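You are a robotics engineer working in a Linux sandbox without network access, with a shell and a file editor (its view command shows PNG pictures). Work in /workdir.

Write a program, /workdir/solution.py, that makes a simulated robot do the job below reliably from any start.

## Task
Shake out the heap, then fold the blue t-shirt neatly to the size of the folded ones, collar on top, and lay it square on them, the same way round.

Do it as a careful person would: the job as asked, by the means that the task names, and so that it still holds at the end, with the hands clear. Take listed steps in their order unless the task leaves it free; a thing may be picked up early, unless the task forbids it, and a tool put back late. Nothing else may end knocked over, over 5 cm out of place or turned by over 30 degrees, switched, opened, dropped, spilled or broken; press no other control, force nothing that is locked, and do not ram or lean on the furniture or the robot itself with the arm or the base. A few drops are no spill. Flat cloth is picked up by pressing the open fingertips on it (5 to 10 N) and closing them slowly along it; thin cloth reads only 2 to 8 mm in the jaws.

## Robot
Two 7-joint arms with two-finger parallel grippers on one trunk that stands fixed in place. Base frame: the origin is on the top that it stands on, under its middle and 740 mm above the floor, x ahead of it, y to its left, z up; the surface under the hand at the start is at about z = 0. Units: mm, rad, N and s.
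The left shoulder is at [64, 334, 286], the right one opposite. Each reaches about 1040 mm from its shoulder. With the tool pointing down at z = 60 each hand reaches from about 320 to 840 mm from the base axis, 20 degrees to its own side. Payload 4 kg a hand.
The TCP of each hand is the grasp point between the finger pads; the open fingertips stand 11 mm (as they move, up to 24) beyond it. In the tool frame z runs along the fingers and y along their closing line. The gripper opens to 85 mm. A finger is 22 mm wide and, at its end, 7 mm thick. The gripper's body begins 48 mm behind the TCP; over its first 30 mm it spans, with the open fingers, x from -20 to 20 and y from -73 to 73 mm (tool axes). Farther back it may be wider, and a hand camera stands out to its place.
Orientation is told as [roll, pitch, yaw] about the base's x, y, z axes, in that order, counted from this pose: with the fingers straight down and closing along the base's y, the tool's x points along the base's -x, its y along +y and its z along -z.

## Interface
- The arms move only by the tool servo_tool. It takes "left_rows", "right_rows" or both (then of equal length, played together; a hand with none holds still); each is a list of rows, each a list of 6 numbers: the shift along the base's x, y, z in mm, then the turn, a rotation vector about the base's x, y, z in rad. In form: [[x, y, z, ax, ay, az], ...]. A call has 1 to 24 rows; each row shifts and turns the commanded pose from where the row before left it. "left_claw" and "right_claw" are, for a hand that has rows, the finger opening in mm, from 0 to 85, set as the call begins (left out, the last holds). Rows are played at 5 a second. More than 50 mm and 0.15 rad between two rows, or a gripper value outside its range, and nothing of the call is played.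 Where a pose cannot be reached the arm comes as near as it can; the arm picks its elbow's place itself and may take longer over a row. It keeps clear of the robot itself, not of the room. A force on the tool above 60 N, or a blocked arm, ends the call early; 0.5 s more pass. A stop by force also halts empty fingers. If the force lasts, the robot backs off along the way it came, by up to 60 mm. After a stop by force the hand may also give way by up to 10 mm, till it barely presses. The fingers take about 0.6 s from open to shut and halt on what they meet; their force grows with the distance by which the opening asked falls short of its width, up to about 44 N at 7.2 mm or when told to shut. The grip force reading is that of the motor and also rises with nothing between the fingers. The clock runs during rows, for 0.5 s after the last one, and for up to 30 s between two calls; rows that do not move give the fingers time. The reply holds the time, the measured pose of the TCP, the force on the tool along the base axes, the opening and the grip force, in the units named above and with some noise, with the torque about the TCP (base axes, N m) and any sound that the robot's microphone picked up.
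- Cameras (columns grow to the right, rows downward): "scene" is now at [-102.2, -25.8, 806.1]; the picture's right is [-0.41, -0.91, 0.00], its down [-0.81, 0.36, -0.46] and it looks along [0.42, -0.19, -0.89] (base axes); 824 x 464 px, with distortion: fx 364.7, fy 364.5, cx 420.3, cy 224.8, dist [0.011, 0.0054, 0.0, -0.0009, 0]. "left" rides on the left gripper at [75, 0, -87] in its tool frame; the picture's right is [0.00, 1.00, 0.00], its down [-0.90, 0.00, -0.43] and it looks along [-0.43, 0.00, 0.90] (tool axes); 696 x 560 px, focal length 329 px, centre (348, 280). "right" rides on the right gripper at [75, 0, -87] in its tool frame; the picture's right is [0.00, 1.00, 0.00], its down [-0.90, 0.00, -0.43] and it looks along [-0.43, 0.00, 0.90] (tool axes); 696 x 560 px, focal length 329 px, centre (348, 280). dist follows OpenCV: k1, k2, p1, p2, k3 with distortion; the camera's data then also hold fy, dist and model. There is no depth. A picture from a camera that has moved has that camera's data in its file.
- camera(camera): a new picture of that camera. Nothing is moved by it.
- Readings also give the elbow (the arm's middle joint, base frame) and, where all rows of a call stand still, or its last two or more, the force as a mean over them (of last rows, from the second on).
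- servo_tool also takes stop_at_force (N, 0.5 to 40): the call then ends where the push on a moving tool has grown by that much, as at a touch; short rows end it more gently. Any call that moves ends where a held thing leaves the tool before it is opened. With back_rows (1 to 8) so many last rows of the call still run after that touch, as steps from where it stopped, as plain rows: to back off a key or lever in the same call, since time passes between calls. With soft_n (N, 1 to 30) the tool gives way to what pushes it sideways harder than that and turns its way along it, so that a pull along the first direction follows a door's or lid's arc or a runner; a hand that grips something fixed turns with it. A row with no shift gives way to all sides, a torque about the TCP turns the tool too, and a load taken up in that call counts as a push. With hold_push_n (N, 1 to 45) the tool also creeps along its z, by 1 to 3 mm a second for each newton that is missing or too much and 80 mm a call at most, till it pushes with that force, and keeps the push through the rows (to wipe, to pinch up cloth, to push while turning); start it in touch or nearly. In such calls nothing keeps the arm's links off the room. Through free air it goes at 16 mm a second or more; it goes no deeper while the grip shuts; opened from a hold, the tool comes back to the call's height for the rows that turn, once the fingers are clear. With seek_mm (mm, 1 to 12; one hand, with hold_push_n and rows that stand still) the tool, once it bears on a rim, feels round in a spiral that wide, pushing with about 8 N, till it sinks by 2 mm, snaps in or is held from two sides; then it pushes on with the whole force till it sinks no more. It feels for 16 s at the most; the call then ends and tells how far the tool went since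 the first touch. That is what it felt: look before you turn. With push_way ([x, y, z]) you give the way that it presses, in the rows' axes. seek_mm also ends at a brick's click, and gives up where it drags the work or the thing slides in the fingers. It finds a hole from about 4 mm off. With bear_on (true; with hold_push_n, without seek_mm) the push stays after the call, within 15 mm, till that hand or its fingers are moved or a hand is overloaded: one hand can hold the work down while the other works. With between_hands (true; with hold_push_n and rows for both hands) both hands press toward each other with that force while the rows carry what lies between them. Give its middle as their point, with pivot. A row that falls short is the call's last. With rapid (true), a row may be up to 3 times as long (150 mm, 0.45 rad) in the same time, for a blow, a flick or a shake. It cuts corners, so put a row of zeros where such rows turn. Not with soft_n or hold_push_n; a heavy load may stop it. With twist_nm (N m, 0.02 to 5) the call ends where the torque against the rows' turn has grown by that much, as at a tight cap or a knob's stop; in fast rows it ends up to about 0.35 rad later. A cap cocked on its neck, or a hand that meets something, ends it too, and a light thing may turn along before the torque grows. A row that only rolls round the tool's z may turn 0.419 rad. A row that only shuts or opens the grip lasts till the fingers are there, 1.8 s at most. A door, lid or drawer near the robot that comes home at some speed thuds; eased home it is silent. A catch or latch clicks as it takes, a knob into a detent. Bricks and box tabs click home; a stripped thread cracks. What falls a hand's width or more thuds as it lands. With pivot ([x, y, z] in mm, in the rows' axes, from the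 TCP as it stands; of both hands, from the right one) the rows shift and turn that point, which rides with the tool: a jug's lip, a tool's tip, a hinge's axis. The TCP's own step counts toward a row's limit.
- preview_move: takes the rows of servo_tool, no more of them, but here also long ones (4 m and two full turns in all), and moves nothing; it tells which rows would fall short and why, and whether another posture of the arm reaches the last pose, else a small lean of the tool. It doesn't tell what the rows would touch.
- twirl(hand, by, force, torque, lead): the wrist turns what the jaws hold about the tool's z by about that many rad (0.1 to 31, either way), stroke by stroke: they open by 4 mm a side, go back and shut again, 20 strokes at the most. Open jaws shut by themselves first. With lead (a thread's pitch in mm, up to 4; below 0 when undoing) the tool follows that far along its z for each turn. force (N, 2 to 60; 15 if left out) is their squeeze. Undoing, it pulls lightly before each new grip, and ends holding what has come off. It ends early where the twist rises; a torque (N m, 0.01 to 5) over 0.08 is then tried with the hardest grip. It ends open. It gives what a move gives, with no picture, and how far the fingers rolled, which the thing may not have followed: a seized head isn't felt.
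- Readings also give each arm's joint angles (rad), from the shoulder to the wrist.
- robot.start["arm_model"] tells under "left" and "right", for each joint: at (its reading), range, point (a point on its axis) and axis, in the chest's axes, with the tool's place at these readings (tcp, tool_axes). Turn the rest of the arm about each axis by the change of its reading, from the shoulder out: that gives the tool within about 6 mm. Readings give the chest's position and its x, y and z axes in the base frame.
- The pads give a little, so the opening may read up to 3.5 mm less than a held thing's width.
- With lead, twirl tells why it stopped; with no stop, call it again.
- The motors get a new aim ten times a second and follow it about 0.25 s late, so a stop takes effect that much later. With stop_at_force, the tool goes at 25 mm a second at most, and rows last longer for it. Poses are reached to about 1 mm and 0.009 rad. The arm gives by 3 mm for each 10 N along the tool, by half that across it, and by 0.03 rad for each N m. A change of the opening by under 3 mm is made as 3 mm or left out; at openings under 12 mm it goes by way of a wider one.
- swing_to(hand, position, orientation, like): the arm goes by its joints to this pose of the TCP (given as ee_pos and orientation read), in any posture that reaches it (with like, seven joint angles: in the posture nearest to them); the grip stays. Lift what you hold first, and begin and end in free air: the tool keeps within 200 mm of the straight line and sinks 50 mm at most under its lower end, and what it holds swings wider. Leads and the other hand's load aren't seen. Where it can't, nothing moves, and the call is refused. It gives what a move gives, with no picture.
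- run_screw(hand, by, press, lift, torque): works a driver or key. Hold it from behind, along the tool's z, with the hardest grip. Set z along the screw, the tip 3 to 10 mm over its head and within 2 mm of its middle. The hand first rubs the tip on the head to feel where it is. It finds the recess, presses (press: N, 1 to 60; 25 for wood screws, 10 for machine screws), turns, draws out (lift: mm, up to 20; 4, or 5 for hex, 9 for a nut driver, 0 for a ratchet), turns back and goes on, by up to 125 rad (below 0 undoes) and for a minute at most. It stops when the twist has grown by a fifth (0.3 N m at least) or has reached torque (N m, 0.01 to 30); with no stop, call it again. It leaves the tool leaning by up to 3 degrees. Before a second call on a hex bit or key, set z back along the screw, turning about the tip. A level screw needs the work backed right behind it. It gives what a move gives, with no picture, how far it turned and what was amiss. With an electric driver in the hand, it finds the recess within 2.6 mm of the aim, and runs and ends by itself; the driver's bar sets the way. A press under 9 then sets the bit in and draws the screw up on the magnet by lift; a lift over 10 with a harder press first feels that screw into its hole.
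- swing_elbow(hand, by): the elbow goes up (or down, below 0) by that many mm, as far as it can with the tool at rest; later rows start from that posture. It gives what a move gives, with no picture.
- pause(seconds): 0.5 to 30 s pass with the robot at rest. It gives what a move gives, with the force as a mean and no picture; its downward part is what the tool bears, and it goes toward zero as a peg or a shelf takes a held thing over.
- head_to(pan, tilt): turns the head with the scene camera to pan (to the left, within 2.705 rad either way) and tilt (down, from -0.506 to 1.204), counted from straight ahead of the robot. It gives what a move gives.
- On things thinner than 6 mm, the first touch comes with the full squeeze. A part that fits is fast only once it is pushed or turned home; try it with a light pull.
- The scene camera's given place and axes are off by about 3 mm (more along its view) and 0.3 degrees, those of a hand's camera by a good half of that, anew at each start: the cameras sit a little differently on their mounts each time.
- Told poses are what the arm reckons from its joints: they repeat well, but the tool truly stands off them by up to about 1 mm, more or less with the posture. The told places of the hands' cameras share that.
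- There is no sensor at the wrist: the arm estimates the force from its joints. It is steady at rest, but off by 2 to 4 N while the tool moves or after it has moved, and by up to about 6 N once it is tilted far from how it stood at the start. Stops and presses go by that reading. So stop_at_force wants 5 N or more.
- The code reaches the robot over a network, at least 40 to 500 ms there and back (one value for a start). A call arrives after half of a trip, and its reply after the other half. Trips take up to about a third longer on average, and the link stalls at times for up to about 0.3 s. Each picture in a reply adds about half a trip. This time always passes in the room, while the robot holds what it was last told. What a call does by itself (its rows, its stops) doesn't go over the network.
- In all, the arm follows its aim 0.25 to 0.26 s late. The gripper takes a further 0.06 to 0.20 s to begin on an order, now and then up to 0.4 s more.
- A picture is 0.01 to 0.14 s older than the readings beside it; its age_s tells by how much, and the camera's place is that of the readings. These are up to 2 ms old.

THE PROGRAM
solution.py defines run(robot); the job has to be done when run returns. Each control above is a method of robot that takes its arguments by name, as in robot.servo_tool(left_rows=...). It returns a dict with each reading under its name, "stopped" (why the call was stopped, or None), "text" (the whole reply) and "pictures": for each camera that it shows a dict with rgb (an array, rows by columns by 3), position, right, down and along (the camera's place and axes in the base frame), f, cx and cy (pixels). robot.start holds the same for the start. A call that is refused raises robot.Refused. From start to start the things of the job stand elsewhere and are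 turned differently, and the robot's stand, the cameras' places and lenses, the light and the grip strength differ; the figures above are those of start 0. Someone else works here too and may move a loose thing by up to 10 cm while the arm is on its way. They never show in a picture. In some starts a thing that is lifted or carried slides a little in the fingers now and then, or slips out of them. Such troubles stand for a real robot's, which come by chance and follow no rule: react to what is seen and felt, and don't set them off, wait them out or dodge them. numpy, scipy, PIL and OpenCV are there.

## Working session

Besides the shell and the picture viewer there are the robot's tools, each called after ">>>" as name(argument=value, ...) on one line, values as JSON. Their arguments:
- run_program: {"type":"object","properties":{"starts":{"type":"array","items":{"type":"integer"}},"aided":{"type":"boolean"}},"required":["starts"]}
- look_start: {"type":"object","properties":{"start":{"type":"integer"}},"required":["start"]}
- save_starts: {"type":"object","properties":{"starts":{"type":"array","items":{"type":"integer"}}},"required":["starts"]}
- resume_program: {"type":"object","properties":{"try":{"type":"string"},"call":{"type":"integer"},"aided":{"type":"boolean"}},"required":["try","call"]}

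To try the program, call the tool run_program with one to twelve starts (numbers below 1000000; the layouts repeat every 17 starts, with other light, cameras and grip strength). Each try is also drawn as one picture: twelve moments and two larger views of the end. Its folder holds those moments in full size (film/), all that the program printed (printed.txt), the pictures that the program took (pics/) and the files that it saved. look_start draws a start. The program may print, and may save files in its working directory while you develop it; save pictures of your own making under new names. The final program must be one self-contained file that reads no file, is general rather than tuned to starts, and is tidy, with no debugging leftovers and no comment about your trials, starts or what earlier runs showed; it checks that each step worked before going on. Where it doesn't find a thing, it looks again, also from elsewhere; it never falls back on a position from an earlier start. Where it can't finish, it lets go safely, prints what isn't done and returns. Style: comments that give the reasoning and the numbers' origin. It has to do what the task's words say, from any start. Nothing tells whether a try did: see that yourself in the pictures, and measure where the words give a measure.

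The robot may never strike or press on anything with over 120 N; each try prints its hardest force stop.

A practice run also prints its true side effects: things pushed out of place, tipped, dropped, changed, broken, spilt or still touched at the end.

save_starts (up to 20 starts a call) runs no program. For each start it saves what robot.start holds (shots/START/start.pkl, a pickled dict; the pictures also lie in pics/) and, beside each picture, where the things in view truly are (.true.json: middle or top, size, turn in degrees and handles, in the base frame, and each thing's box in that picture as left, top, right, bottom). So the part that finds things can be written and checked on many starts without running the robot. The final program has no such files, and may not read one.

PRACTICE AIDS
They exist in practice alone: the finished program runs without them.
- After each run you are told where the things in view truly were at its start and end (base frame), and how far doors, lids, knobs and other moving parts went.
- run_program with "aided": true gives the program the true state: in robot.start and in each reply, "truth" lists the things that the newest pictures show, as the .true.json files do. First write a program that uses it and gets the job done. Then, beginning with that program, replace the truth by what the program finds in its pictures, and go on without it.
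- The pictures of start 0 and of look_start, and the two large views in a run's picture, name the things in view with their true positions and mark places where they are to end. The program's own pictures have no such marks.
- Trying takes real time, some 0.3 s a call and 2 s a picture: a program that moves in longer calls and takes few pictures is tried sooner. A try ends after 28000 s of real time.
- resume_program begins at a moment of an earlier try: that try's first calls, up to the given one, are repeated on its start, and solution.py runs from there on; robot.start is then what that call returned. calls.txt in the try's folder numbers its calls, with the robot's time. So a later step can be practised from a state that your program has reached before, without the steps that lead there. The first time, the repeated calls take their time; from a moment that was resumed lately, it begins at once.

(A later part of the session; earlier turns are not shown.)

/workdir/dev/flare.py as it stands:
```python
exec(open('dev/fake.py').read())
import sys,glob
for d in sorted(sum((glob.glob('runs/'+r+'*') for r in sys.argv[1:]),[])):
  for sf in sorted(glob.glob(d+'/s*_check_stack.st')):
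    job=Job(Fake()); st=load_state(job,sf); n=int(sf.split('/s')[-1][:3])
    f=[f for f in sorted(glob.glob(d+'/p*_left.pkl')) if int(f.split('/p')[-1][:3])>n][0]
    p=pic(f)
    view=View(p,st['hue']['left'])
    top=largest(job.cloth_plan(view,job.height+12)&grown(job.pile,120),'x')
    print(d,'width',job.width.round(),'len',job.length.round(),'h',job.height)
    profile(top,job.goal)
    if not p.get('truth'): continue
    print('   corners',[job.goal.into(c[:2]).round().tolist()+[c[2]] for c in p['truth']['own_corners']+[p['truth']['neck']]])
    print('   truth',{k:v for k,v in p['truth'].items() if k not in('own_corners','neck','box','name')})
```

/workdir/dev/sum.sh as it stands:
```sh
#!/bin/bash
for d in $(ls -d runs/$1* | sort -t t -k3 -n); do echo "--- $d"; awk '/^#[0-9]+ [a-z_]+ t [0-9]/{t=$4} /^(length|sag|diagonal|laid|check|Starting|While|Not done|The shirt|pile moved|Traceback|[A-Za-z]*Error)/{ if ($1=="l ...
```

>>> run_program(starts=[62,63,64,65,66,67,68,69,70,71,72,73], aided=true)

```text
start 62: the program ran to its end; ended at 351 s after 157 calls; force stops 0; side effects: none; picture: runs/029_start62/film.png
truly, at the start (base frame, mm): blue t-shirt middle [254.0, -202.0, 36.0], its own corners (two of the hem, then the upper outer ends) [[176.0, -198.0, 2.0], [256.0, -176.0, 5.0], [256.0, -300.0, 1.0], [193.0, -130.0, 2.0]], the middle of its top edge [340.0, -255.0, 5.0], 17% lying open; white bead middle [245.0, -540.0, 23.0], turned 90.0 degrees; red bead middle [245.0, -600.0, 23.0], turned 90.0 degrees
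truly, at the end (base frame, mm): blue t-shirt middle [356.0, -102.0, 27.0], its own corners (two of the hem, then the upper outer ends) [[365.0, -281.0, 28.0], [406.0, -301.0, 14.0], [363.0, -71.0, 1.0], [327.0, -28.0, 59.0]], the middle of its top edge [390.0, 12.0, 35.0], 26% lying open; folded blue t-shirt middle [347.0, 307.0, 31.0], turned 86.0 degrees; folded blue t-shirt middle [338.0, 308.0, 10.0], turned 83.0 degrees; white bead middle [245.0, -540.0, 23.0], turned 90.0 degrees; red bead middle [245.0, -600.0, 23.0], turned 90.0 degrees; lure propeller middle [183.0, -570.0, 26.0], turned 90.0 degrees
calls 157 t 350.4 real 2506

start 63: the program ran to its end; ended at 354 s after 175 calls; force stops 0; side effects: none; picture: runs/029_start63/film.png
truly, at the start (base frame, mm): blue t-shirt middle [257.0, -215.0, 36.0], its own corners (two of the hem, then the upper outer ends) [[262.0, -288.0, 1.0], [232.0, -242.0, 2.0], [247.0, -114.0, 1.0], [326.0, -259.0, 5.0]], the middle of its top edge [265.0, -181.0, 52.0], 17% lying open; red bead middle [245.0, -600.0, 23.0], turned 90.0 degrees; white bead middle [245.0, -540.0, 23.0], turned 90.0 degrees; lure parts board middle [150.0, -570.0, 14.0], turned 90.0 degrees
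truly, at the end (base frame, mm): blue t-shirt middle [360.0, 235.0, 54.0], its own corners (two of the hem, then the upper outer ends) [[244.0, 152.0, 47.0], [252.0, 311.0, 52.0], [325.0, 186.0, 56.0], [300.0, 267.0, 61.0]], the middle of its top edge [244.0, 217.0, 49.0], 29% lying open; folded blue t-shirt middle [356.0, 243.0, 31.0], turned 94.0 degrees; folded blue t-shirt middle [344.0, 235.0, 10.0], turned 92.0 degrees; white bead middle [245.0, -540.0, 23.0], turned 90.0 degrees; red bead middle [245.0, -600.0, 23.0], turned 90.0 degrees; lure propeller middle [183.0, -570.0, 26.0], turned 90.0 degrees
calls 175 t 353.5 real 2292

start 64: the program ran to its end; ended at 294 s after 145 calls; force stops 0; side effects: none; picture: runs/029_start64/film.png
truly, at the start (base frame, mm): blue t-shirt middle [234.0, -219.0, 36.0], its own corners (two of the hem, then the upper outer ends) [[312.0, -222.0, 2.0], [232.0, -244.0, 5.0], [232.0, -120.0, 1.0], [295.0, -290.0, 2.0]], the middle of its top edge [148.0, -165.0, 5.0], 17% lying open; white bead middle [245.0, -540.0, 23.0], turned 90.0 degrees; lure parts board middle [150.0, -570.0, 14.0], turned 90.0 degrees; folded blue t-shirt middle [374.0, 291.0, 31.0], turned 91.0 degrees; folded blue t-shirt middle [366.0, 287.0, 10.0], turned 89.0 degrees
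truly, at the end (base frame, mm): blue t-shirt middle [378.0, 294.0, 58.0], its own corners (two of the hem, then the upper outer ends) [[291.0, 248.0, 43.0], [284.0, 375.0, 45.0], [357.0, 240.0, 51.0], [327.0, 315.0, 73.0]], the middle of its top edge [266.0, 304.0, 43.0], 26% lying open; folded blue t-shirt middle [381.0, 292.0, 31.0], turned 91.0 degrees; folded blue t-shirt middle [372.0, 288.0, 10.0], turned 89.0 degrees; white bead middle [245.0, -540.0, 23.0], turned 90.0 degrees; red bead middle [245.0, -600.0, 23.0], turned 90.0 degrees; lure propeller middle [183.0, -570.0, 26.0], turned 90.0 degrees
calls 145 t 293.7 real 2113

start 65: the program ran to its end; ended at 268 s after 134 calls; force stops 0; side effects: none; picture: runs/029_start65/film.png
truly, at the start (base frame, mm): blue t-shirt middle [231.0, -206.0, 36.0], its own corners (two of the hem, then the upper outer ends) [[226.0, -132.0, 1.0], [256.0, -178.0, 2.0], [241.0, -306.0, 1.0], [162.0, -161.0, 5.0]], the middle of its top edge [223.0, -239.0, 52.0], 17% lying open; white bead middle [245.0, -540.0, 23.0], turned 90.0 degrees; red bead middle [245.0, -600.0, 23.0], turned 90.0 degrees; lure propeller middle [183.0, -570.0, 26.0], turned 90.0 degrees; lure parts board middle [150.0, -570.0, 14.0], turned 90.0 degrees; lure propeller middle [120.0, -570.0, 26.0], turned 90.0 degrees
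truly, at the end (base frame, mm): blue t-shirt middle [344.0, 271.0, 58.0], its own corners (two of the hem, then the upper outer ends) [[222.0, 162.0, 43.0], [268.0, 348.0, 49.0], [325.0, 247.0, 52.0], [271.0, 307.0, 64.0]], the middle of its top edge [221.0, 259.0, 43.0], 28% lying open; folded blue t-shirt middle [335.0, 270.0, 31.0], turned 88.0 degrees; folded blue t-shirt middle [326.0, 268.0, 10.0], turned 85.0 degrees; white bead middle [245.0, -540.0, 23.0], turned 90.0 degrees; red bead middle [245.0, -600.0, 23.0], turned 90.0 degrees; lure propeller middle [183.0, -570.0, 26.0], turned 90.0 degrees
calls 134 t 267.4 real 1823

start 66: the program ran to its end; ended at 306 s after 147 calls; force stops 0; side effects: none; picture: runs/029_start66/film.png
truly, at the start (base frame, mm): blue t-shirt middle [257.0, -214.0, 36.0], its own corners (two of the hem, then the upper outer ends) [[262.0, -288.0, 1.0], [232.0, -242.0, 2.0], [247.0, -114.0, 1.0], [326.0, -259.0, 5.0]], the middle of its top edge [265.0, -181.0, 52.0], 17% lying open; red bead middle [245.0, -600.0, 23.0], turned 90.0 degrees; white bead middle [245.0, -540.0, 23.0], turned 90.0 degrees; lure parts board middle [150.0, -570.0, 14.0], turned 90.0 degrees
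truly, at the end (base frame, mm): blue t-shirt middle [342.0, -173.0, 26.0], its own corners (two of the hem, then the upper outer ends) [[371.0, -21.0, 37.0], [416.0, 8.0, 2.0], [371.0, -132.0, 8.0], [364.0, -297.0, 63.0]], the middle of its top edge [388.0, -263.0, 32.0], 24% lying open; folded blue t-shirt middle [320.0, 281.0, 31.0], turned 73.0 degrees; folded blue t-shirt middle [310.0, 281.0, 10.0], turned 71.0 degrees; white bead middle [245.0, -540.0, 23.0], turned 90.0 degrees; red bead middle [245.0, -600.0, 23.0], turned 90.0 degrees; lure propeller middle [183.0, -570.0, 26.0], turned 90.0 degrees
calls 147 t 306.2 real 2317

start 67: the program ran to its end; ended at 304 s after 146 calls; force stops 0; side effects: none; picture: runs/029_start67/film.png
truly, at the start (base frame, mm): blue t-shirt middle [234.0, -219.0, 36.0], its own corners (two of the hem, then the upper outer ends) [[312.0, -222.0, 2.0], [232.0, -244.0, 5.0], [232.0, -120.0, 1.0], [295.0, -290.0, 2.0]], the middle of its top edge [148.0, -165.0, 5.0], 17% lying open; white bead middle [245.0, -540.0, 23.0], turned 90.0 degrees; red bead middle [245.0, -600.0, 23.0], turned 90.0 degrees; lure propeller middle [183.0, -570.0, 26.0], turned 90.0 degrees; folded blue t-shirt middle [329.0, 203.0, 31.0], turned 81.0 degrees; folded blue t-shirt middle [319.0, 208.0, 10.0], turned 79.0 degrees; lure parts board middle [150.0, -570.0, 14.0], turned 90.0 degrees
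truly, at the end (base frame, mm): blue t-shirt middle [344.0, 176.0, 51.0], its own corners (two of the hem, then the upper outer ends) [[239.0, 85.0, 5.0], [312.0, 301.0, 54.0], [292.0, 217.0, 55.0], [256.0, 131.0, 58.0]], the middle of its top edge [221.0, 226.0, 43.0], 33% lying open; folded blue t-shirt middle [329.0, 203.0, 31.0], turned 81.0 degrees; folded blue t-shirt middle [319.0, 208.0, 10.0], turned 79.0 degrees; white bead middle [245.0, -540.0, 23.0], turned 90.0 degrees; red bead middle [245.0, -600.0, 23.0], turned 90.0 degrees; lure propeller middle [183.0, -570.0, 26.0], turned 90.0 degrees
calls 146 t 303.2 real 2012

start 68: the program ran to its end; ended at 354 s after 166 calls; force stops 0; side effects: none; picture: runs/029_start68/film.png
truly, at the start (base frame, mm): blue t-shirt middle [231.0, -206.0, 36.0], its own corners (two of the hem, then the upper outer ends) [[226.0, -132.0, 1.0], [256.0, -178.0, 2.0], [241.0, -306.0, 1.0], [162.0, -161.0, 5.0]], the middle of its top edge [223.0, -239.0, 52.0], 17% lying open; white bead middle [245.0, -540.0, 23.0], turned 90.0 degrees; red bead middle [245.0, -600.0, 23.0], turned 90.0 degrees; lure propeller middle [183.0, -570.0, 26.0], turned 90.0 degrees; lure parts board middle [150.0, -570.0, 14.0], turned 90.0 degrees; striped lure body middle [57.0, -540.0, 36.0], turned 90.0 degrees; wire stop middle [57.0, -600.0, 23.0], turned 90.0 degrees
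truly, at the end (base frame, mm): blue t-shirt middle [383.0, 314.0, 57.0], its own corners (two of the hem, then the upper outer ends) [[302.0, 221.0, 43.0], [279.0, 394.0, 41.0], [380.0, 318.0, 58.0], [346.0, 258.0, 56.0]], the middle of its top edge [262.0, 300.0, 42.0], 27% lying open; folded blue t-shirt middle [383.0, 308.0, 31.0], turned 100.0 degrees; folded blue t-shirt middle [370.0, 295.0, 10.0], turned 98.0 degrees; white bead middle [245.0, -540.0, 23.0], turned 90.0 degrees; red bead middle [245.0, -600.0, 23.0], turned 90.0 degrees; lure propeller middle [183.0, -570.0, 26.0], turned 90.0 degrees
calls 166 t 353.8 real 2344

start 69: the program ran to its end; ended at 289 s after 145 calls; force stops 0; side effects: none; picture: runs/029_start69/film.png
truly, at the start (base frame, mm): blue t-shirt middle [234.0, -219.0, 36.0], its own corners (two of the hem, then the upper outer ends) [[312.0, -222.0, 2.0], [232.0, -244.0, 5.0], [232.0, -120.0, 1.0], [295.0, -290.0, 2.0]], the middle of its top edge [148.0, -165.0, 5.0], 17% lying open; lure parts board middle [150.0, -570.0, 14.0], turned 90.0 degrees; lure propeller middle [120.0, -570.0, 26.0], turned 90.0 degrees; folded blue t-shirt middle [348.0, 193.0, 31.0], turned 99.0 degrees; folded blue t-shirt middle [337.0, 181.0, 10.0], turned 97.0 degrees; striped lure body middle [57.0, -540.0, 36.0], turned 90.0 degrees
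truly, at the end (base frame, mm): blue t-shirt middle [364.0, 195.0, 56.0], its own corners (two of the hem, then the upper outer ends) [[262.0, 140.0, 43.0], [266.0, 244.0, 43.0], [360.0, 158.0, 59.0], [330.0, 218.0, 73.0]], the middle of its top edge [250.0, 184.0, 43.0], 25% lying open; folded blue t-shirt middle [364.0, 196.0, 31.0], turned 99.0 degrees; folded blue t-shirt middle [343.0, 183.0, 10.0], turned 96.0 degrees; white bead middle [245.0, -540.0, 23.0], turned 90.0 degrees; red bead middle [245.0, -600.0, 23.0], turned 90.0 degrees; lure propeller middle [183.0, -570.0, 26.0], turned 90.0 degrees
calls 145 t 289.3 real 1896

start 70: the program ran to its end; ended at 257 s after 130 calls; force stops 0; side effects: none; picture: runs/029_start70/film.png
truly, at the start (base frame, mm): blue t-shirt middle [231.0, -206.0, 36.0], its own corners (two of the hem, then the upper outer ends) [[226.0, -132.0, 1.0], [256.0, -178.0, 2.0], [241.0, -306.0, 1.0], [162.0, -161.0, 5.0]], the middle of its top edge [223.0, -239.0, 52.0], 17% lying open; white bead middle [245.0, -540.0, 23.0], turned 90.0 degrees; red bead middle [245.0, -600.0, 23.0], turned 90.0 degrees; lure parts board middle [150.0, -570.0, 14.0], turned 90.0 degrees
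truly, at the end (base frame, mm): blue t-shirt middle [400.0, 300.0, 56.0], its own corners (two of the hem, then the upper outer ends) [[294.0, 280.0, 49.0], [317.0, 355.0, 49.0], [380.0, 265.0, 58.0], [350.0, 336.0, 75.0]], the middle of its top edge [274.0, 309.0, 43.0], 27% lying open; folded blue t-shirt middle [388.0, 297.0, 31.0], turned 85.0 degrees; folded blue t-shirt middle [378.0, 299.0, 10.0], turned 82.0 degrees; white bead middle [245.0, -540.0, 23.0], turned 90.0 degrees; red bead middle [245.0, -600.0, 23.0], turned 90.0 degrees; lure propeller middle [183.0, -570.0, 26.0], turned 90.0 degrees
calls 130 t 256.8 real 1669

start 71: the program ran to its end; ended at 24 s after 10 calls; force stops 0; side effects: none; picture: runs/029_start71/film.png
truly, at the start (base frame, mm): blue t-shirt middle [184.0, -168.0, 36.0], its own corners (two of the hem, then the upper outer ends) [[262.0, -172.0, 2.0], [182.0, -194.0, 5.0], [182.0, -70.0, 1.0], [245.0, -240.0, 2.0]], the middle of its top edge [98.0, -115.0, 5.0], 17% lying open; lure parts board middle [100.0, -520.0, 14.0], turned 90.0 degrees; lure propeller middle [70.0, -520.0, 26.0], turned 90.0 degrees
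truly, at the end (base frame, mm): blue t-shirt middle [184.0, -168.0, 36.0], its own corners (two of the hem, then the upper outer ends) [[262.0, -172.0, 2.0], [182.0, -194.0, 5.0], [182.0, -70.0, 1.0], [245.0, -240.0, 2.0]], the middle of its top edge [98.0, -115.0, 5.0], 17% lying open; folded blue t-shirt middle [276.0, 384.0, 31.0], turned 89.0 degrees; folded blue t-shirt middle [267.0, 382.0, 10.0], turned 86.0 degrees; white bead middle [195.0, -490.0, 23.0], turned 90.0 degrees; red bead middle [195.0, -550.0, 23.0], turned 90.0 degrees
f(self,*a,**k)
                ~^^^^^^^^^^^^^
  File "solution.py", line 541, in measure_pile
    top = largest(self.cloth_plan(views[1], self.height - 4) & near, 'the pile')
  File "solution.py", line 240, in largest
    raise Trouble(f'{name} is not seen')
<run_path>.Trouble: the pile is not seen

calls 10 t 24.1 real 21

start 72: the program ran to its end; ended at 334 s after 179 calls; force stops 0; side effects: none; picture: runs/029_start72/film.png
truly, at the start (base frame, mm): blue t-shirt middle [231.0, -206.0, 36.0], its own corners (two of the hem, then the upper outer ends) [[226.0, -132.0, 1.0], [256.0, -178.0, 2.0], [241.0, -306.0, 1.0], [162.0, -161.0, 5.0]], the middle of its top edge [223.0, -239.0, 52.0], 17% lying open; white bead middle [245.0, -540.0, 23.0], turned 90.0 degrees; lure parts board middle [150.0, -570.0, 14.0], turned 90.0 degrees; folded blue t-shirt middle [329.0, 254.0, 31.0], turned 85.0 degrees
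truly, at the end (base frame, mm): blue t-shirt middle [357.0, -122.0, 29.0], its own corners (two of the hem, then the upper outer ends) [[309.0, -286.0, 15.0], [362.0, -315.0, 9.0], [357.0, -38.0, 1.0], [327.0, -47.0, 72.0]], the middle of its top edge [415.0, -9.0, 8.0], 23% lying open; folded blue t-shirt middle [329.0, 254.0, 31.0], turned 85.0 degrees; folded blue t-shirt middle [320.0, 256.0, 10.0], turned 83.0 degrees; white bead middle [245.0, -540.0, 23.0], turned 90.0 degrees; red bead middle [245.0, -600.0, 23.0], turned 90.0 degrees; lure propeller middle [183.0, -570.0, 26.0], turned 90.0 degrees
solution.py:659: UserWarning: Gimbal lock detected. Setting third angle to zero since it is not possible to uniquely determine all angles.
  self.hang_from(new)
calls 179 t 333.8 real 2425

start 73: the program ran to its end; ended at 303 s after 166 calls; force stops 0; side effects: none; picture: runs/029_start73/film.png
truly, at the start (base frame, mm): blue t-shirt middle [254.0, -202.0, 36.0], its own corners (two of the hem, then the upper outer ends) [[176.0, -198.0, 2.0], [256.0, -176.0, 5.0], [256.0, -300.0, 1.0], [193.0, -130.0, 2.0]], the middle of its top edge [340.0, -256.0, 5.0], 17% lying open; white bead middle [245.0, -540.0, 23.0], turned 90.0 degrees; folded blue t-shirt middle [376.0, 249.0, 31.0], turned 101.0 degrees; lure parts board middle [150.0, -570.0, 14.0], turned 90.0 degrees; folded blue t-shirt middle [365.0, 237.0, 10.0], turned 99.0 degrees
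truly, at the end (base frame, mm): blue t-shirt middle [366.0, -105.0, 27.0], its own corners (two of the hem, then the upper outer ends) [[347.0, -323.0, 23.0], [327.0, -273.0, 18.0], [326.0, -58.0, 68.0], [338.0, -50.0, 11.0]], the middle of its top edge [434.0, 24.0, 14.0], 27% lying open; folded blue t-shirt middle [376.0, 249.0, 31.0], turned 101.0 degrees; folded blue t-shirt middle [365.0, 237.0, 10.0], turned 99.0 degrees; white bead middle [245.0, -540.0, 23.0], turned 90.0 degrees; red bead middle [245.0, -600.0, 23.0], turned 90.0 degrees; lure propeller middle [183.0, -570.0, 26.0], turned 90.0 degrees
calls 166 t 303.0 real 2252
```

```bash
cd /workdir && cp -r src dev/src_v7 && dev/sum.sh 029; python3 dev/flips.py 029
```

```text
--- runs/029_start62
L231 L492 [109.2] diagonal 1 -1 [310.3 -28. ] 46 90564.0
s0@350 s0@350 [138.7] laid [349.9 110.7] 26.3 print 9904.0 [ 4. 72. 29.] grips [([186.6, 220.5]), ([-12.5, 511.5])]
s6@372 s6@372 [176.3] laid [419.8 85.1] -0.5 print 0.0 [ 3. 30. 17.] grips [([195.5, 87.4]), ([149.6, 458.6])]
s1@372 s1@372 [210.4] laid [461. 97.9] -6.0 print 4424.0 [ 4. 21. 3.] grips [([162.7, 84.8]), ([151.6, 458.4])]
s0@372 s0@372 [245.7] laid [534. 70.9] -15.3 print 0.0 [13. 11. 0.] grips [([96.7, 51.1]), ([146.6, 421. ])]
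s5@372 s6@372 [283.1] laid [440.5 85.2] -3.7 print 9008.0 [ 3. 15. 79.] grips [([177.9, 77.6]), ([153.3, 449.1])]
s0@372 s0@372 [322.4] laid [510.9 112.4] -11.8 print 0.0 [ 2. 24. 49.] grips [([123. , 91.5]), ([150.7, 462.3])]
s0@372 s0@372 [331.7] Starting again: the shirt would not lie flat.
[350.4] Not done: the shirt is not folded on the pile.
--- runs/029_start63
L351 L459 [93.1] diagonal 2 1 [ 259.5 -321.5] 132 104832.0
L489 L465 [172.0] diagonal 0 -1 [337.1 -8.3] 39 89280.0
s1@350 s0@350 [198.0] laid [415.5 96.1] 10.2 print 8860.0 [10. 44. 0.] grips [([176.9, 134.6]), ([ 66.8, 470.8])]
s39@372 s23@387 s18@396 [230.0] laid [397.8 78.6] 1.6 print 0.0 [10. 2. 0.] grips [([212., 90.]), ([152.2, 484.3])]
[231.5] laid [422.3 77.5] 0.3 print 0.0 [9. 3. 0.] grips [([211.6, 89.5]), ([150.9, 483.8])]
[349.7] check over [20.5 2.4 -1.6 6.6] print off [-9.8 -1.5] 8012.0
[353.5] The shirt lies folded on the pile.
--- runs/029_start64
L279 L477 [90.9] diagonal 1 -1 [308.7 -21. ] 55 78968.0
s0@350 s0@350 [116.0] laid [382.7 126.2] 22.4 print 0.0 [19. 81. 0.] grips [([163. , 209.6]), ([-15.6, 512.5])]
s5@372 s7@372 [148.5] laid [405. 77.8] 3.1 print 9404.0 [2. 9. 9.] grips [([202.3, 93.2]), ([134.3, 460.6])]
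s8@372 s8@372 [182.4] laid [416.2 94. ] 0.1 print 0.0 [3. 4. 0.] grips [([195.9, 97.2]), ([147.2, 468.1])]
[183.4] laid [421.6 93.8] 0.2 print 0.0 [3. 4. 0.] grips [([197. , 97.6]), ([147.5, 467.7])]
[290.2] check over [ 0. 12. 2. 2.] print off [ 1. -16.4] 8312.0
[293.7] The shirt lies folded on the pile.
--- runs/029_start65
L285 L483 [84.8] diagonal 1 -1 [281.1 -26.7] 46 106536.0
s0@350 s0@350 [110.6] laid [419.9 83.5] 4.7 print 9560.0 [3. 8. 0.] grips [([184.8, 103.1]), ([107.8, 446.4])]
s5@372 s6@372 [152.3] laid [402.9 84.3] 2.4 print 0.0 [2. 9. 3.] grips [([205.5, 96.4]), ([141.5, 466. ])]
[153.3] laid [419.7 83.2] 0.8 print 0.0 [2. 9. 4.] grips [([207.8, 98.9]), ([139.6, 468. ])]
[264.0] check over [16. 2. 4. 6.] print off [-11.2 -13. ] 8008.0
[267.4] The shirt lies folded on the pile.
--- runs/029_start66
L345 L444 [107.6] diagonal 5 -1 [470. 50.7] 16 71272.0
L504 L471 [196.0] diagonal 1 -1 [470.2 58.5] 13 85744.0
L498 L486 [277.5] diagonal 1 1 [ 482.2 -320. ] 163 65308.0
[287.6] Starting again: the shirt would not lie flat.
[306.2] Not done: the shirt is not folded on the pile.
--- runs/029_start67
L273 L492 [96.3] diagonal 0 -1 [259.9 -37.4] 45 109916.0
s0@350 s0@350 [123.8] laid [441.7 77.5] 1.9 print 0.0 [5. 9. 0.] grips [([169.6, 104.5]), ([109.7, 452.4])]
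s11@372 s10@372 [157.2] laid [414.5 61.9] -1.0 print 9780.0 [ 2. 24. 2.] grips [([200.9, 80.2]), ([159.5, 452.1])]
s10@372 s12@372 [190.4] laid [412.4 63.9] 1.8 print 0.0 [ 4. 9. 14.] grips [([197.7, 92.2]), ([139.2, 460.4])]
[191.9] laid [423.1 62.9] 0.6 print 0.0 [ 4. 9. 10.] grips [([199. , 93.8]), ([138.5, 460. ])]
[299.4] check over [20.4 10.7 1.4 4.7] print off [-20.9 -12.7] 8156.0
[303.2] The shirt lies folded on the pile.
--- runs/029_start68
L264 L489 [101.3] diagonal 1 -1 [285.2 -16.9] 44 107664.0
s0@350 s0@350 [131.7] laid [430.9 87.9] 3.2 print 9368.0 [3. 4. 0.] grips [([179.1, 103.6]), ([109.6, 449.1])]
s13@372 s13@372 [161.5] laid [487. 60.] -11.4 print 0.0 [18. 14. 0.] grips [([139.4, 39.3]), ([162.6, 411.9])]
s0@372 s0@372 [194.2] laid [539.6 69.8] -14.7 print 7732.0 [22. 8. 0.] grips [([92.7, 54.2]), ([138. , 422.2])]
s0@372 s0@372 [238.7] laid [446.8 77.9] -0.9 print 0.0 [ 3. 10. 32.] grips [([169.7, 80.7]), ([127. , 452.3])]
[239.9] laid [465.1 79.6] -0.9 print 0.0 [ 3. 9. 30.] grips [([168.9, 80.7]), ([127.3, 451.6])]
[350.4] check over [-1. 15.2 7.8 2.2] print off [ -8.7 -23.4] 8156.0
[353.8] The shirt lies folded on the pile.
--- runs/029_start69
L294 L510 [82.8] diagonal 1 -1 [274.2 -76.6] 46 103588.0
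s10@350 s1@350 [114.0] laid [417.8 64.4] 6.7 print 0.0 [11. 29. 0.] grips [([183.4, 127.9]), ([ 93.2, 470.6])]
s3@372 s3@372 [146.9] laid [515.3 11.4] -11.6 print 7428.0 [15. 8. 0.] grips [([107.4, 32.3]), ([134.5, 406. ])]
s12@372 s12@372 [179.0] laid [446.4 58.3] -4.8 print 0.0 [3. 8. 0.] grips [([174.3, 85.3]), ([157.6, 460. ])]
[180.1] laid [460.6 64.6] -0.8 print 0.0 [2. 7. 0.] grips [([172.2, 88.9]), ([148.1, 463.4])]
[285.2] check over [ 0.6 -6.6 -12.8 14. ] print off [ 1. -14.2] 8528.0
[289.3] The shirt lies folded on the pile.
--- runs/029_start70
L264 L483 [87.7] diagonal 0 -1 [260.1 -21.2] 48 114620.0
s0@350 s0@350 [112.5] laid [421. 86.8] 5.1 print 9420.0 [2. 8. 0.] grips [([183.1, 108.9]), ([102.9, 452.1])]
s6@372 s7@372 [139.8] laid [410.1 83.9] 0.1 print 0.0 [1. 6. 0.] grips [([201.8, 89.9]), ([153.1, 461.2])]
[140.9] laid [422. 83.3] 0.1 print 0.0 [2. 5. 0.] grips [([201.9, 89.9]), ([153.2, 460.6])]
[253.0] check over [ 0.2 -2.2 0.8 11.8] print off [-1.3 -8.1] 7848.0
[256.8] The shirt lies folded on the pile.
--- runs/029_start71
[24.1] Traceback (most recent call last):
--- runs/029_start72
L441 L465 [96.9] diagonal 2 1 [ 350.8 -355.4] 144 88088.0
L501 L489 [182.7] diagonal 0 -1 [312.5 3.7] 35 102500.0
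s26@350 s11@360 s10@360 [213.0] laid [405.6 64.8] 9.1 print 9508.0 [2. 9. 0.] grips [([192.4, 106.5]), ([ 88.6, 453.9])]
s15@372 s11@378 s12@378 [241.2] laid [401.9 75.4] -1.7 print 0.0 [ 3. 27. 38.] grips [([212.5, 78.9]), ([175.7, 457.7])]
s0@372 s0@372 [267.9] laid [462.1 103.3] -7.1 print 5488.0 [ 4. 27. 7.] grips [([162.2, 93.9]), ([160.9, 467. ])]
s0@372 s0@372 [310.8] laid [435.7 71.3] 2.2 print 0.0 [ 6. 32. 0.] grips [([171.9, 88.7]), ([110.7, 457.5])]
s0@372 s0@372 [318.2] Starting again: the shirt would not lie flat.
[333.8] Not done: the shirt is not folded on the pile.
--- runs/029_start73
L234 L489 [87.1] diagonal 1 -1 [317.9 -26.6] 46 93864.0
s0@350 s0@350 [115.9] laid [382.2 134. ] 18.9 print 10148.0 [ 8. 79. 22.] grips [([174.5, 208.5]), ([ 16. , 520.8])]
s0@372 s0@372 [146.2] laid [456.4 63. ] -1.6 print 0.0 [ 4. 18. 16.] grips [([161. , 66.2]), ([121.4, 432.7])]
[147.2] laid [485.5 67. ] -0.7 print 0.0 [ 3. 15. 16.] grips [([158.7, 69.9]), ([113.4, 431.3])]
s0@372 s0@372 [178.6] laid [459.6 81.1] -5.7 print 9520.0 [ 7. 27. 13.] grips [([162.9, 70.6]), ([150.4, 444.2])]
s0@372 s0@372 [206.3] laid [541.9 64.2] -17.4 print 0.0 [17. 8. 0.] grips [([90.2, 44.8]), ([153.7, 413. ])]
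s0@372 s0@372 [235.2] laid [460.6 90.2] -5.3 print 7900.0 [ 5. 15. 36.] grips [([161.5, 80.9]), ([146.6, 454.8])]
s3@372 s3@372 [263.1] laid [562.1 51.5] -20.5 print 0.0 [29. 10. 0.] grips [([67.8, 34.9]), ([154.1, 398.7])]
s4@372 s6@372 [286.8] Starting again: the shirt would not lie flat.
[303.0] Not done: the shirt is not folded on the pile.
029_start62 119 tip  29 neck 176 | span 370 ang  -3.7 miss  3 15 79 u 178 v  78 | hand-neck [148. -76.] neck-hem 493 neck-tip 221 open 0.81 F
029_start62 135 tip  38 neck 190 | span 369 ang -11.8 miss  2 24 49 u 123 v  92 | hand-neck [146. -88.] neck-hem 454 neck-tip 149 open 0.77 B
029_start68 108 tip  59 neck 216 | span 371 ang  -0.9 miss  3 10 32 u 170 v  81 | hand-neck [179. -72.] neck-hem 477 neck-tip 222 open 0.82 B
029_start72 136 tip  33 neck 195 | span 371 ang  -7.1 miss  4 27  7 u 162 v  94 | hand-neck [174. -96.] neck-hem 470 neck-tip 257 open 0.83 F
029_start73 121 tip  30 neck 198 | span 371 ang  -5.3 miss  5 15 36 u 162 v  81 | hand-neck [145. -86.] neck-hem 487 neck-tip 259 open 0.83 F
029_start73 105 tip  36 neck 205 | span 370 ang -17.4 miss 17  8  0 u  90 v  45 | hand-neck [197. -77.] neck-hem 444 neck-tip 227 open 0.83 B
029_start68  87 tip  21 neck 199 | span 369 ang -14.7 miss 22  8  0 u  93 v  54 | hand-neck [184. -73.] neck-hem 449 neck-tip 270 open 0.79 F
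029_start64  71 tip  34 neck 221 | span 371 ang   3.1 miss  2  9  9 u 202 v  93 | hand-neck [194. -72.] neck-hem 499 neck-tip 261 open 0.89 F
029_start73  89 tip  25 neck 212 | span 371 ang  -5.7 miss  7 27 13 u 163 v  71 | hand-neck [173. -48.] neck-hem 452 neck-tip 238 open 0.82 F
029_start73 137 tip  40 neck 230 | span 371 ang -20.5 miss 29 10  0 u  68 v  35 | hand-neck [187. -78.] neck-hem 450 neck-tip 239 open 0.81 B
029_start73  71 tip  42 neck 237 | span 366 ang  -1.6 miss  4 18 16 u 161 v  66 | hand-neck [178. -52.] neck-hem 477 neck-tip 231 open 0.80 B
029_start72 157 tip  32 neck 227 | span 371 ang   2.2 miss  6 32  0 u 172 v  89 | hand-neck [190. -62.] neck-hem 465 neck-tip 267 open 0.83 B
029_start69  71 tip  36 neck 233 | span 372 ang -11.6 miss 15  8  0 u 107 v  32 | hand-neck [208. -58.] neck-hem 463 neck-tip 259 open 0.85 F
029_start68  71 tip  43 neck 241 | span 370 ang -11.4 miss 18 14  0 u 139 v  39 | hand-neck [220. -49.] neck-hem 443 neck-tip 196 open 0.85 B
029_start65  76 tip  44 neck 244 | span 372 ang   2.4 miss  2  9  3 u 206 v  96 | hand-neck [194. -75.] neck-hem 487 neck-tip 271 open 0.88 B
029_start62  71 tip  38 neck 240 | span 371 ang  -0.5 miss  3 30 17 u 196 v  87 | hand-neck [207. -33.] neck-hem 445 neck-tip 205 open 0.84 B
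029_start62  87 tip   4 neck 206 | span 370 ang  -6.0 miss  4 21  3 u 163 v  85 | hand-neck [160. -88.] neck-hem 484 neck-tip 266 open 0.86 F
029_start62 103 tip  37 neck 239 | span 370 ang -15.3 miss 13 11  0 u  97 v  51 | hand-neck [194. -80.] neck-hem 456 neck-tip 200 open 0.81 B
029_start63 113 tip  38 neck 242 | span 396 ang   1.6 miss 10  2  0 u 212 v  90 | hand-neck [212. -70.] neck-hem 481 neck-tip 275 open 0.92 B
029_start67  87 tip  29 neck 234 | span 370 ang   1.8 miss  4  9 14 u 198 v  92 | hand-neck [210. -77.] neck-hem 477 neck-tip 234 open 0.87 B
029_start72 118 tip  41 neck 249 | span 378 ang  -1.7 miss  3 27 38 u 212 v  79 | hand-neck [224. -41.] neck-hem 451 neck-tip 163 open 0.88 B
029_start70  71 tip  39 neck 247 | span 371 ang   0.1 miss  1  6  0 u 202 v  90 | hand-neck [202. -84.] neck-hem 488 neck-tip 272 open 0.90 B
029_start69  87 tip  24 neck 237 | span 372 ang  -4.8 miss  3  8  0 u 174 v  85 | hand-neck [188. -92.] neck-hem 476 neck-tip 257 open 0.89 B
029_start67  71 tip  16 neck 242 | span 371 ang  -1.0 miss  2 24  2 u 201 v  80 | hand-neck [197. -68.] neck-hem 486 neck-tip 261 open 0.89 F
029_start64  87 tip  19 neck 245 | span 371 ang   0.1 miss  3  4  0 u 196 v  97 | hand-neck [202. -85.] neck-hem 482 neck-tip 261 open 0.89 B
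```

```bash
cd /workdir && dev/res.sh 029_start63 029_start64 029_start65 029_start67
```

```text
(no output)
```

View /tmp/a.png

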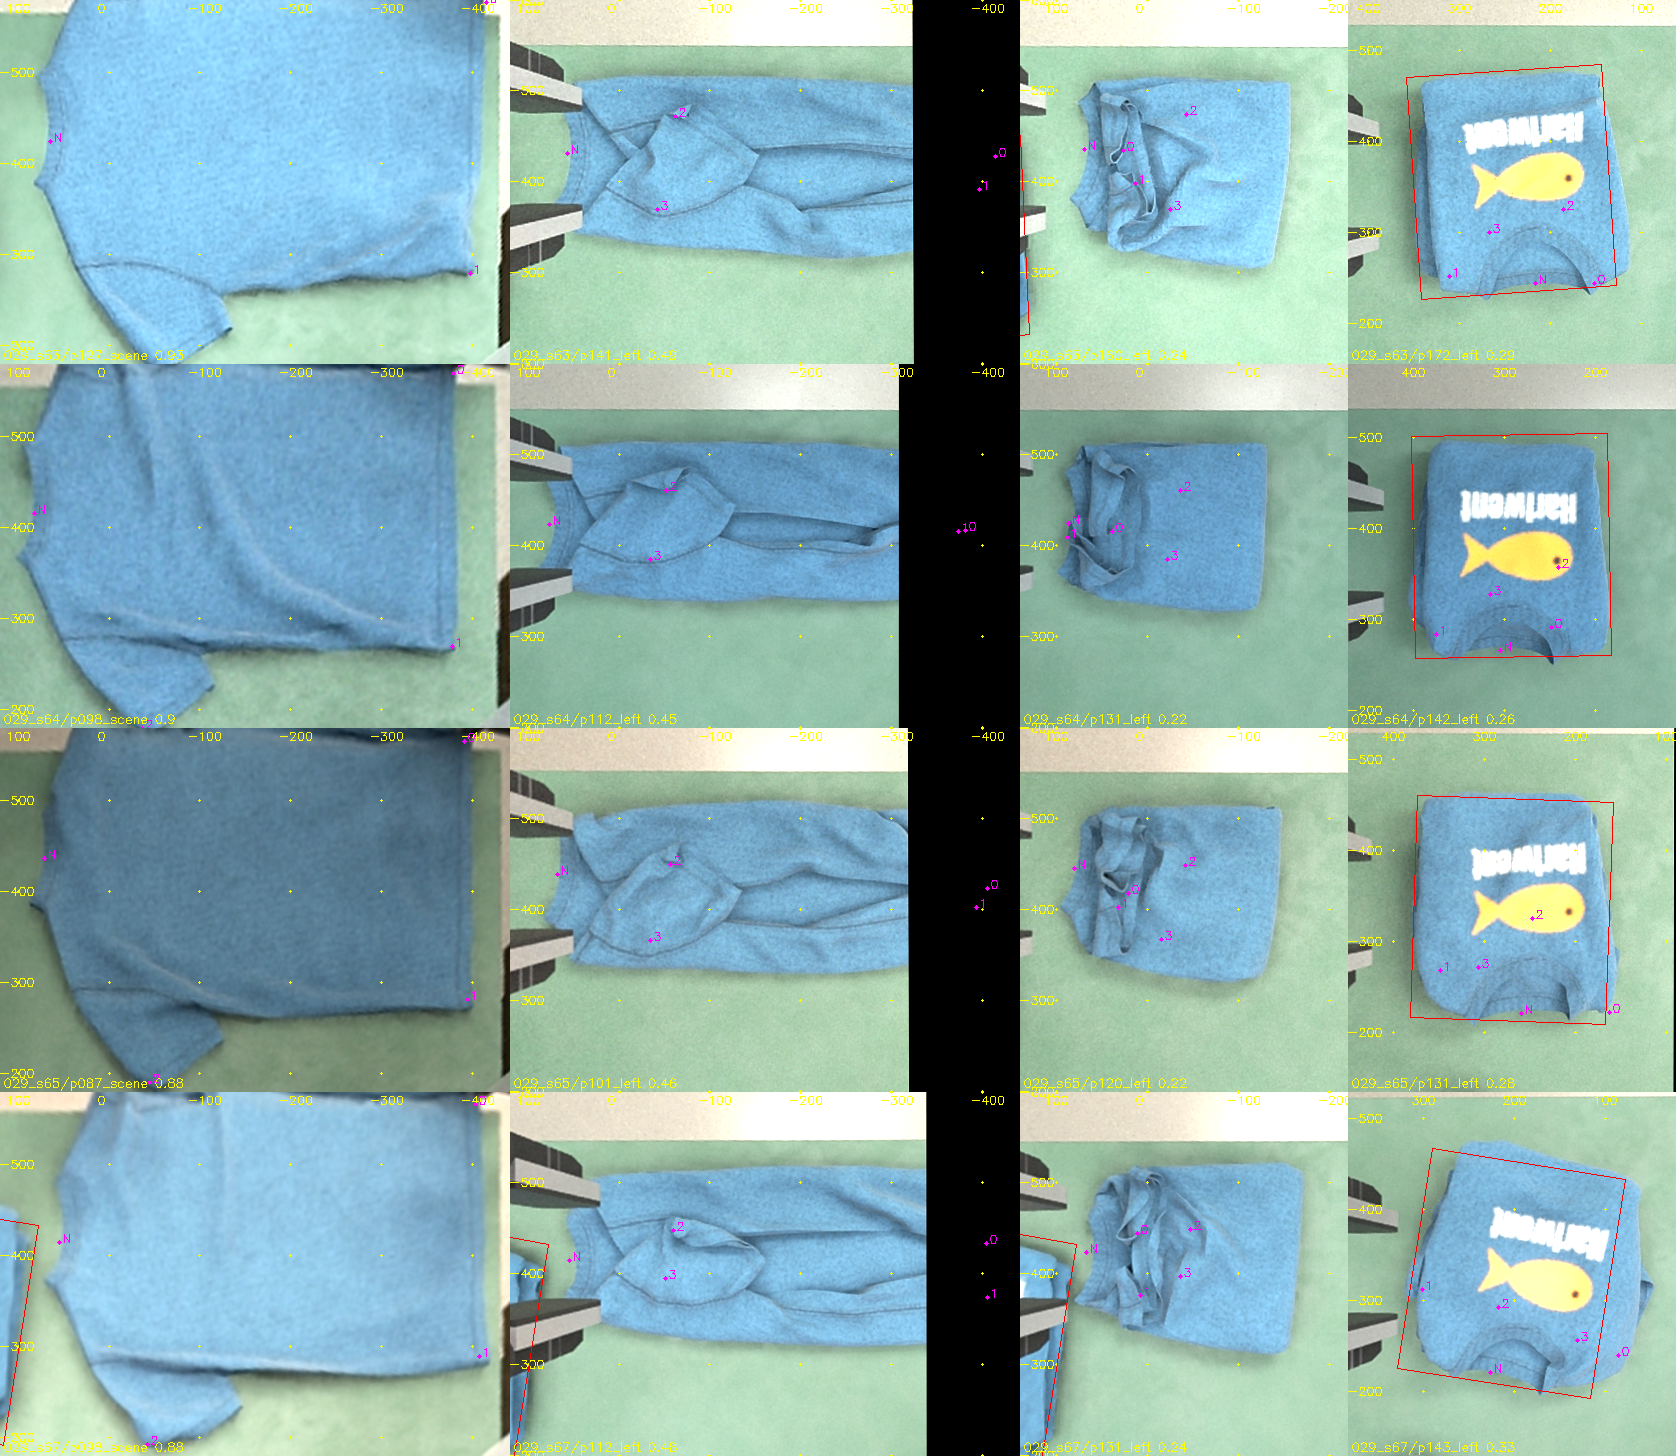

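```bash
cd /workdir && dev/res.sh 029_start68 029_start69 029_start70; python3 dev/flare.py 029 | cut -c1-260; for s in 63 64 65 67 68 69 70; do echo == $s; grep -E '^(fold|outline|   near|   far|corners)' runs/029_start$s/log.txt; done
```

```text
runs/029_start63 width 213.0 len 242.0 h 35.0
outline v 2.0 249.0 
   near [-126. -126. -127. -126. -123. -119. -116. -113. -109. -104. -101.] 
   far  [103. 106. 109. 106. 108. 107. 104. 104.  99.  96.  97.]
   corners [[-87.0, 13.0, 47.0], [72.0, 27.0, 52.0], [-56.0, 95.0, 56.0], [26.0, 73.0, 61.0], [-22.0, 16.0, 49.0]]
   truth {'centre': [360.0, 235.0, 54.0], 'corners': [[471.0, 153.0, 56.0], [459.0, 340.0, 52.0], [256.0, 348.0, 38.0], [264.0, 116.0, 55.0]], 'top_z': 78.0, 'lies_open': 0.29}
runs/029_start64 width 212.0 len 242.0 h 31.0
outline v -2.0 244.0 
   near [-104. -106. -104. -104. -100.  -98.  -96.  -96.  -94.  -90.  -90.] 
   far  [ 96. 114. 118. 116. 110. 110. 108. 104. 102.  96.  94.]
   corners [[-42.0, 37.0, 43.0], [85.0, 30.0, 45.0], [-50.0, 103.0, 51.0], [25.0, 73.0, 73.0], [14.0, 12.0, 43.0]]
   truth {'centre': [378.0, 294.0, 58.0], 'corners': [[485.0, 206.0, 52.0], [485.0, 380.0, 61.0], [260.0, 371.0, 60.0], [271.0, 196.0, 67.0]], 'top_z': 81.0, 'lies_open': 0.26}
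runs/029_start65 width 210.0 len 244.0 h 36.0
outline v -4.0 250.0 
   near [-115. -119. -121. -113. -111. -111. -107. -103.  -99.  -97.  -95.] 
   far  [ 89.  99. 101. 103. 107. 107. 103. 101.  99.  97.  97.]
   corners [[-111.0, 8.0, 43.0], [75.0, 54.0, 49.0], [-26.0, 111.0, 52.0], [34.0, 57.0, 64.0], [-14.0, 7.0, 43.0]]
   truth {'centre': [344.0, 271.0, 58.0], 'corners': [[451.0, 190.0, 57.0], [448.0, 364.0, 61.0], [239.0, 361.0, 52.0], [222.0, 162.0, 43.0]], 'top_z': 81.0, 'lies_open': 0.28}
runs/029_start67 width 239.0 len 261.0 h 36.0
outline v -1.0 265.0 
   near [-109. -124. -127. -129. -134. -140. -131. -117. -113. -108. -108.  -96.] 
   far  [100. 108. 114. 130. 129. 121. 118. 113. 108. 104.  99.  97.]
   corners [[-116.0, 54.0, 5.0], [110.0, 88.0, 54.0], [24.0, 83.0, 55.0], [-67.0, 63.0, 58.0], [20.0, 11.0, 43.0]]
   truth {'centre': [344.0, 176.0, 51.0], 'corners': [[477.0, 252.0, 55.0], [240.0, 296.0, 63.0], [217.0, 83.0, 30.0], [429.0, 65.0, 41.0]], 'top_z': 78.0, 'lies_open': 0.33}
runs/029_start68 width 212.0 len 240.0 h 35.0
outline v -8.0 243.0 
   near [ -89. -103. -104. -101.  -98.  -98.  -97.  -95.  -94.  -93.  -86.] 
   far  [110. 120. 120. 120. 120. 118. 114. 109. 101.  94.  90.]
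   corners [[-75.0, 28.0, 43.0], [100.0, 35.0, 41.0], [8.0, 122.0, 58.0], [-46.0, 78.0, 56.0], [10.0, 2.0, 42.0]]
   truth {'centre': [383.0, 314.0, 57.0], 'corners': [[501.0, 248.0, 60.0], [470.0, 415.0, 54.0], [257.0, 403.0, 44.0], [293.0, 204.0, 47.0]], 'top_z': 84.0, 'lies_open': 0.27}
runs/029_start69 width 216.0 len 245.0 h 29.0
outline v 13.0 259.0 
   near [-107. -108. -107. -104. -102. -100.  -98.  -97.  -95.  -91.  -94.] 
   far  [ 93.  99. 100. 100. 101. 101. 100.  97.  96.  91.  90.]
   corners [[-42.0, 29.0, 43.0], [60.0, 48.0, 43.0], [-39.0, 129.0, 59.0], [25.0, 108.0, 73.0], [3.0, 24.0, 43.0]]
   truth {'centre': [364.0, 195.0, 56.0], 'corners': [[485.0, 129.0, 58.0], [455.0, 298.0, 63.0], [230.0, 259.0, 53.0], [274.0, 78.0, 48.0]], 'top_z': 79.0, 'lies_open': 0.25}
runs/029_start70 width 214.0 len 243.0 h 36.0
outline v -1.0 255.0 
   near [-104. -106. -106. -104. -102. -100.  -98.  -96.  -94.  -92.  -90.] 
   far  [ 93.  99. 101. 101. 103. 103. 101. 101.  99.  97.  99.]
   corners [[-29.0, 31.0, 49.0], [48.0, 47.0, 49.0], [-36.0, 118.0, 58.0], [32.0, 82.0, 75.0], [-2.0, 9.0, 43.0]]
   truth {'centre': [400.0, 300.0, 56.0], 'corners': [[513.0, 380.0, 52.0], [286.0, 390.0, 52.0], [280.0, 206.0, 48.0], [497.0, 198.0, 63.0]], 'top_z': 83.0, 'lies_open': 0.27}
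== 63
fold 1 left [211.6  89.5] [-44.4 120.5]
fold 1 right [150.9 483.8] [-22.  483.8]
fold -1 left [-247.7  132.6] [ 44.3 151.2]
fold -1 right [-150.   463.6] [-22.9 463.6]
outline v 7.0 502.0 
   near [ -82.  -87.  -89.  -93.  -95.  -97.  -99. -101. -101. -103. -106. -106. -108. -108. -106. -104. -100.  -98.  -92.  -90.  -91.  -85.  -83.] 
   far  [90. 91. 93. 93. 93. 93. 93. 93. 93. 93. 92. 90. 90. 88. 86. 84. 84. 82. 80. 78. 75. 75. 73.]
corners {'left': array([-57.8, 461.4]), 'right': array([ 64.5, 479.5])}
outline v -13.0 225.0 
   near [ -76.  -96.  -96.  -99. -103. -107. -108. -110. -112. -112.] 
   far  [88. 90. 92. 95. 93. 93. 92. 92. 92. 91.]
corners {'left': array([-85.7, 195.9]), 'right': array([ 64.3, 211.5])}
== 64
fold 1 left [197.   97.6] [-38.8 115.9]
fold 1 right [147.5 467.7] [-19.5 467.7]
fold -1 left [-239.4  139. ] [ 42.9 149.6]
fold -1 right [-162.6  459. ] [ -9.4 459. ]
outline v 4.0 486.0 
   near [-74. -78. -82. -84. -84. -84. -86. -86. -86. -86. -86. -84. -82. -82. -83. -85. -85. -85. -85. -83. -81. -81. -79.] 
   far  [86. 84. 88. 90. 90. 90. 90. 90. 92. 92. 92. 90. 88. 84. 85. 87. 87. 83. 81. 81. 79. 75. 73.]
corners {'left': array([-59.8, 468.8]), 'right': array([ 58.4, 467.7])}
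outline v -7.0 220.0 
   near [-74. -84. -86. -88. -91. -93. -95. -95. -95. -94.] 
   far  [84. 86. 86. 88. 87. 87. 87. 87. 88. 90.]
corners {'left': array([-66.7, 201.1]), 'right': array([ 59.5, 207.4])}
== 65
fold 1 left [207.8  98.9] [-48.7 121.4]
fold 1 right [139.6 468. ] [-13.6 468. ]
fold -1 left [-228.7  126.9] [ 31.9 140.5]
fold -1 right [-155.2  463. ] [-14.8 463. ]
outline v 1.0 487.0 
   near [-80. -86. -89. -91. -91. -92. -92. -92. -94. -95. -97. -97. -97. -98. -98. -98. -97. -95. -93. -91. -88. -86. -82.] 
   far  [76. 88. 85. 87. 89. 89. 90. 90. 92. 93. 93. 93. 93. 88. 86. 88. 89. 85. 83. 81. 80. 80. 80.]
corners {'left': array([-63.5, 472.2]), 'right': array([ 64.5, 466.9])}
outline v -12.0 229.0 
   near [-66. -74. -80. -86. -90. -94. -96. -98. -98. -94.] 
   far  [82. 92. 94. 94. 94. 94. 94. 94. 94. 94.]
corners {'left': array([-70.3, 198.2]), 'right': array([ 65.7, 214.8])}
== 67
fold 1 left [199.   93.8] [-35.7 115.6]
fold 1 right [138.5 460. ] [ -7.7 460. ]
fold -1 left [-226.9  113.5] [ 19.6 135.2]
fold -1 right [-145.   468.1] [-29.8 468.1]
outline v 0.0 482.0 
   near [ -69.  -78.  -82.  -86.  -90.  -92.  -95.  -95.  -97.  -97.  -97. -100. -102. -100. -102. -102. -103. -103. -101. -101.  -97.  -94.] 
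   far  [87. 88. 90. 90. 92. 94. 93. 93. 95. 95. 97. 96. 96. 96. 94. 94. 93. 93. 89. 89. 91. 88.]
corners {'left': array([-69.8, 463.6]), 'right': array([ 76.3, 461.9])}
outline v -15.0 232.0 
   near [ -67.  -85.  -88.  -94.  -98. -102. -105. -107. -109. -111. -106.] 
   far  [77. 83. 90. 92. 92. 92. 95. 95. 95. 97. 96.]
corners {'left': array([-82.9, 207.8]), 'right': array([ 69.3, 219.7])}
== 68
fold 1 left [168.9  80.7] [-10.1  97.1]
fold 1 right [127.3 451.6] [  2.6 451.6]
fold -1 left [-200.2  159.3] [ 28.6 140.9]
fold -1 right [-153.8  465.1] [-20.1 465.1]
outline v 1.0 487.0 
   near [-79. -80. -82. -82. -77. -77. -75. -74. -72. -72. -71. -71. -71. -70. -72. -72. -71. -71. -73. -72. -70. -70. -67.] 
   far  [87. 88. 92. 92. 95. 97. 95. 96. 96. 94. 93. 93. 93. 94. 92. 88. 89. 87. 85. 82. 82. 82. 79.]
corners {'left': array([-59.2, 470. ]), 'right': array([ 55.8, 461.8])}
outline v -10.0 219.0 
   near [-84. -90. -91. -91. -88. -88. -88. -87. -85. -82.] 
   far  [72. 76. 81. 81. 82. 84. 84. 87. 89. 92.]
corners {'left': array([-59.1, 205.6]), 'right': array([ 59.2, 201.2])}
== 69
fold 1 left [172.2  88.9] [-16.3 101.5]
fold 1 right [148.1 463.4] [-18.2 463.4]
fold -1 left [-239.7  151.4] [ 47.5 154.1]
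fold -1 right [-155.5  458.4] [-18.4 458.4]
outline v 9.0 483.0 
   near [-78. -82. -84. -85. -85. -85. -86. -86. -86. -86. -85. -87. -87. -87. -86. -84. -82. -79. -77. -75. -73. -70.] 
   far  [90. 90. 93. 91. 89. 89. 88. 88. 88. 86. 87. 85. 85. 83. 82. 82. 80. 85. 85. 83. 83. 82.]
corners {'left': array([-56.5, 460. ]), 'right': array([ 61.6, 452.5])}
outline v -24.0 211.0 
   near [-78. -81. -85. -85. -89. -92. -94. -96. -98. -97.] 
   far  [86. 87. 87. 87. 85. 84. 84. 82. 80. 81.]
corners {'left': array([-69.8, 190.4]), 'right': array([ 52.4, 198.5])}
== 70
fold 1 left [201.9  89.9] [-36.5 115.8]
fold 1 right [153.2 460.6] [-23.  460.6]
fold -1 left [-236.9  133.1] [ 36.1 146.3]
fold -1 right [-149.   462.1] [-25.2 462.1]
outline v 3.0 487.0 
   near [-76. -78. -82. -82. -84. -84. -86. -86. -88. -88. -88. -88. -90. -90. -90. -90. -88. -89. -87. -85. -83. -79. -77.] 
   far  [90. 92. 94. 96. 94. 94. 94. 94. 96. 96. 96. 96. 94. 92. 90. 90. 86. 84. 81. 81. 81. 77. 75.]
corners {'left': array([-60.8, 469.6]), 'right': array([ 61.5, 463.1])}
outline v -17.0 227.0 
   near [ -75.  -81.  -85.  -88.  -92.  -95.  -97. -101. -100. -104.  -93.] 
   far  [87. 89. 89. 92. 90. 93. 95. 96. 96. 94. 95.]
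corners {'left': array([-74. , 199.9]), 'right': array([ 67.9, 213. ])}
```

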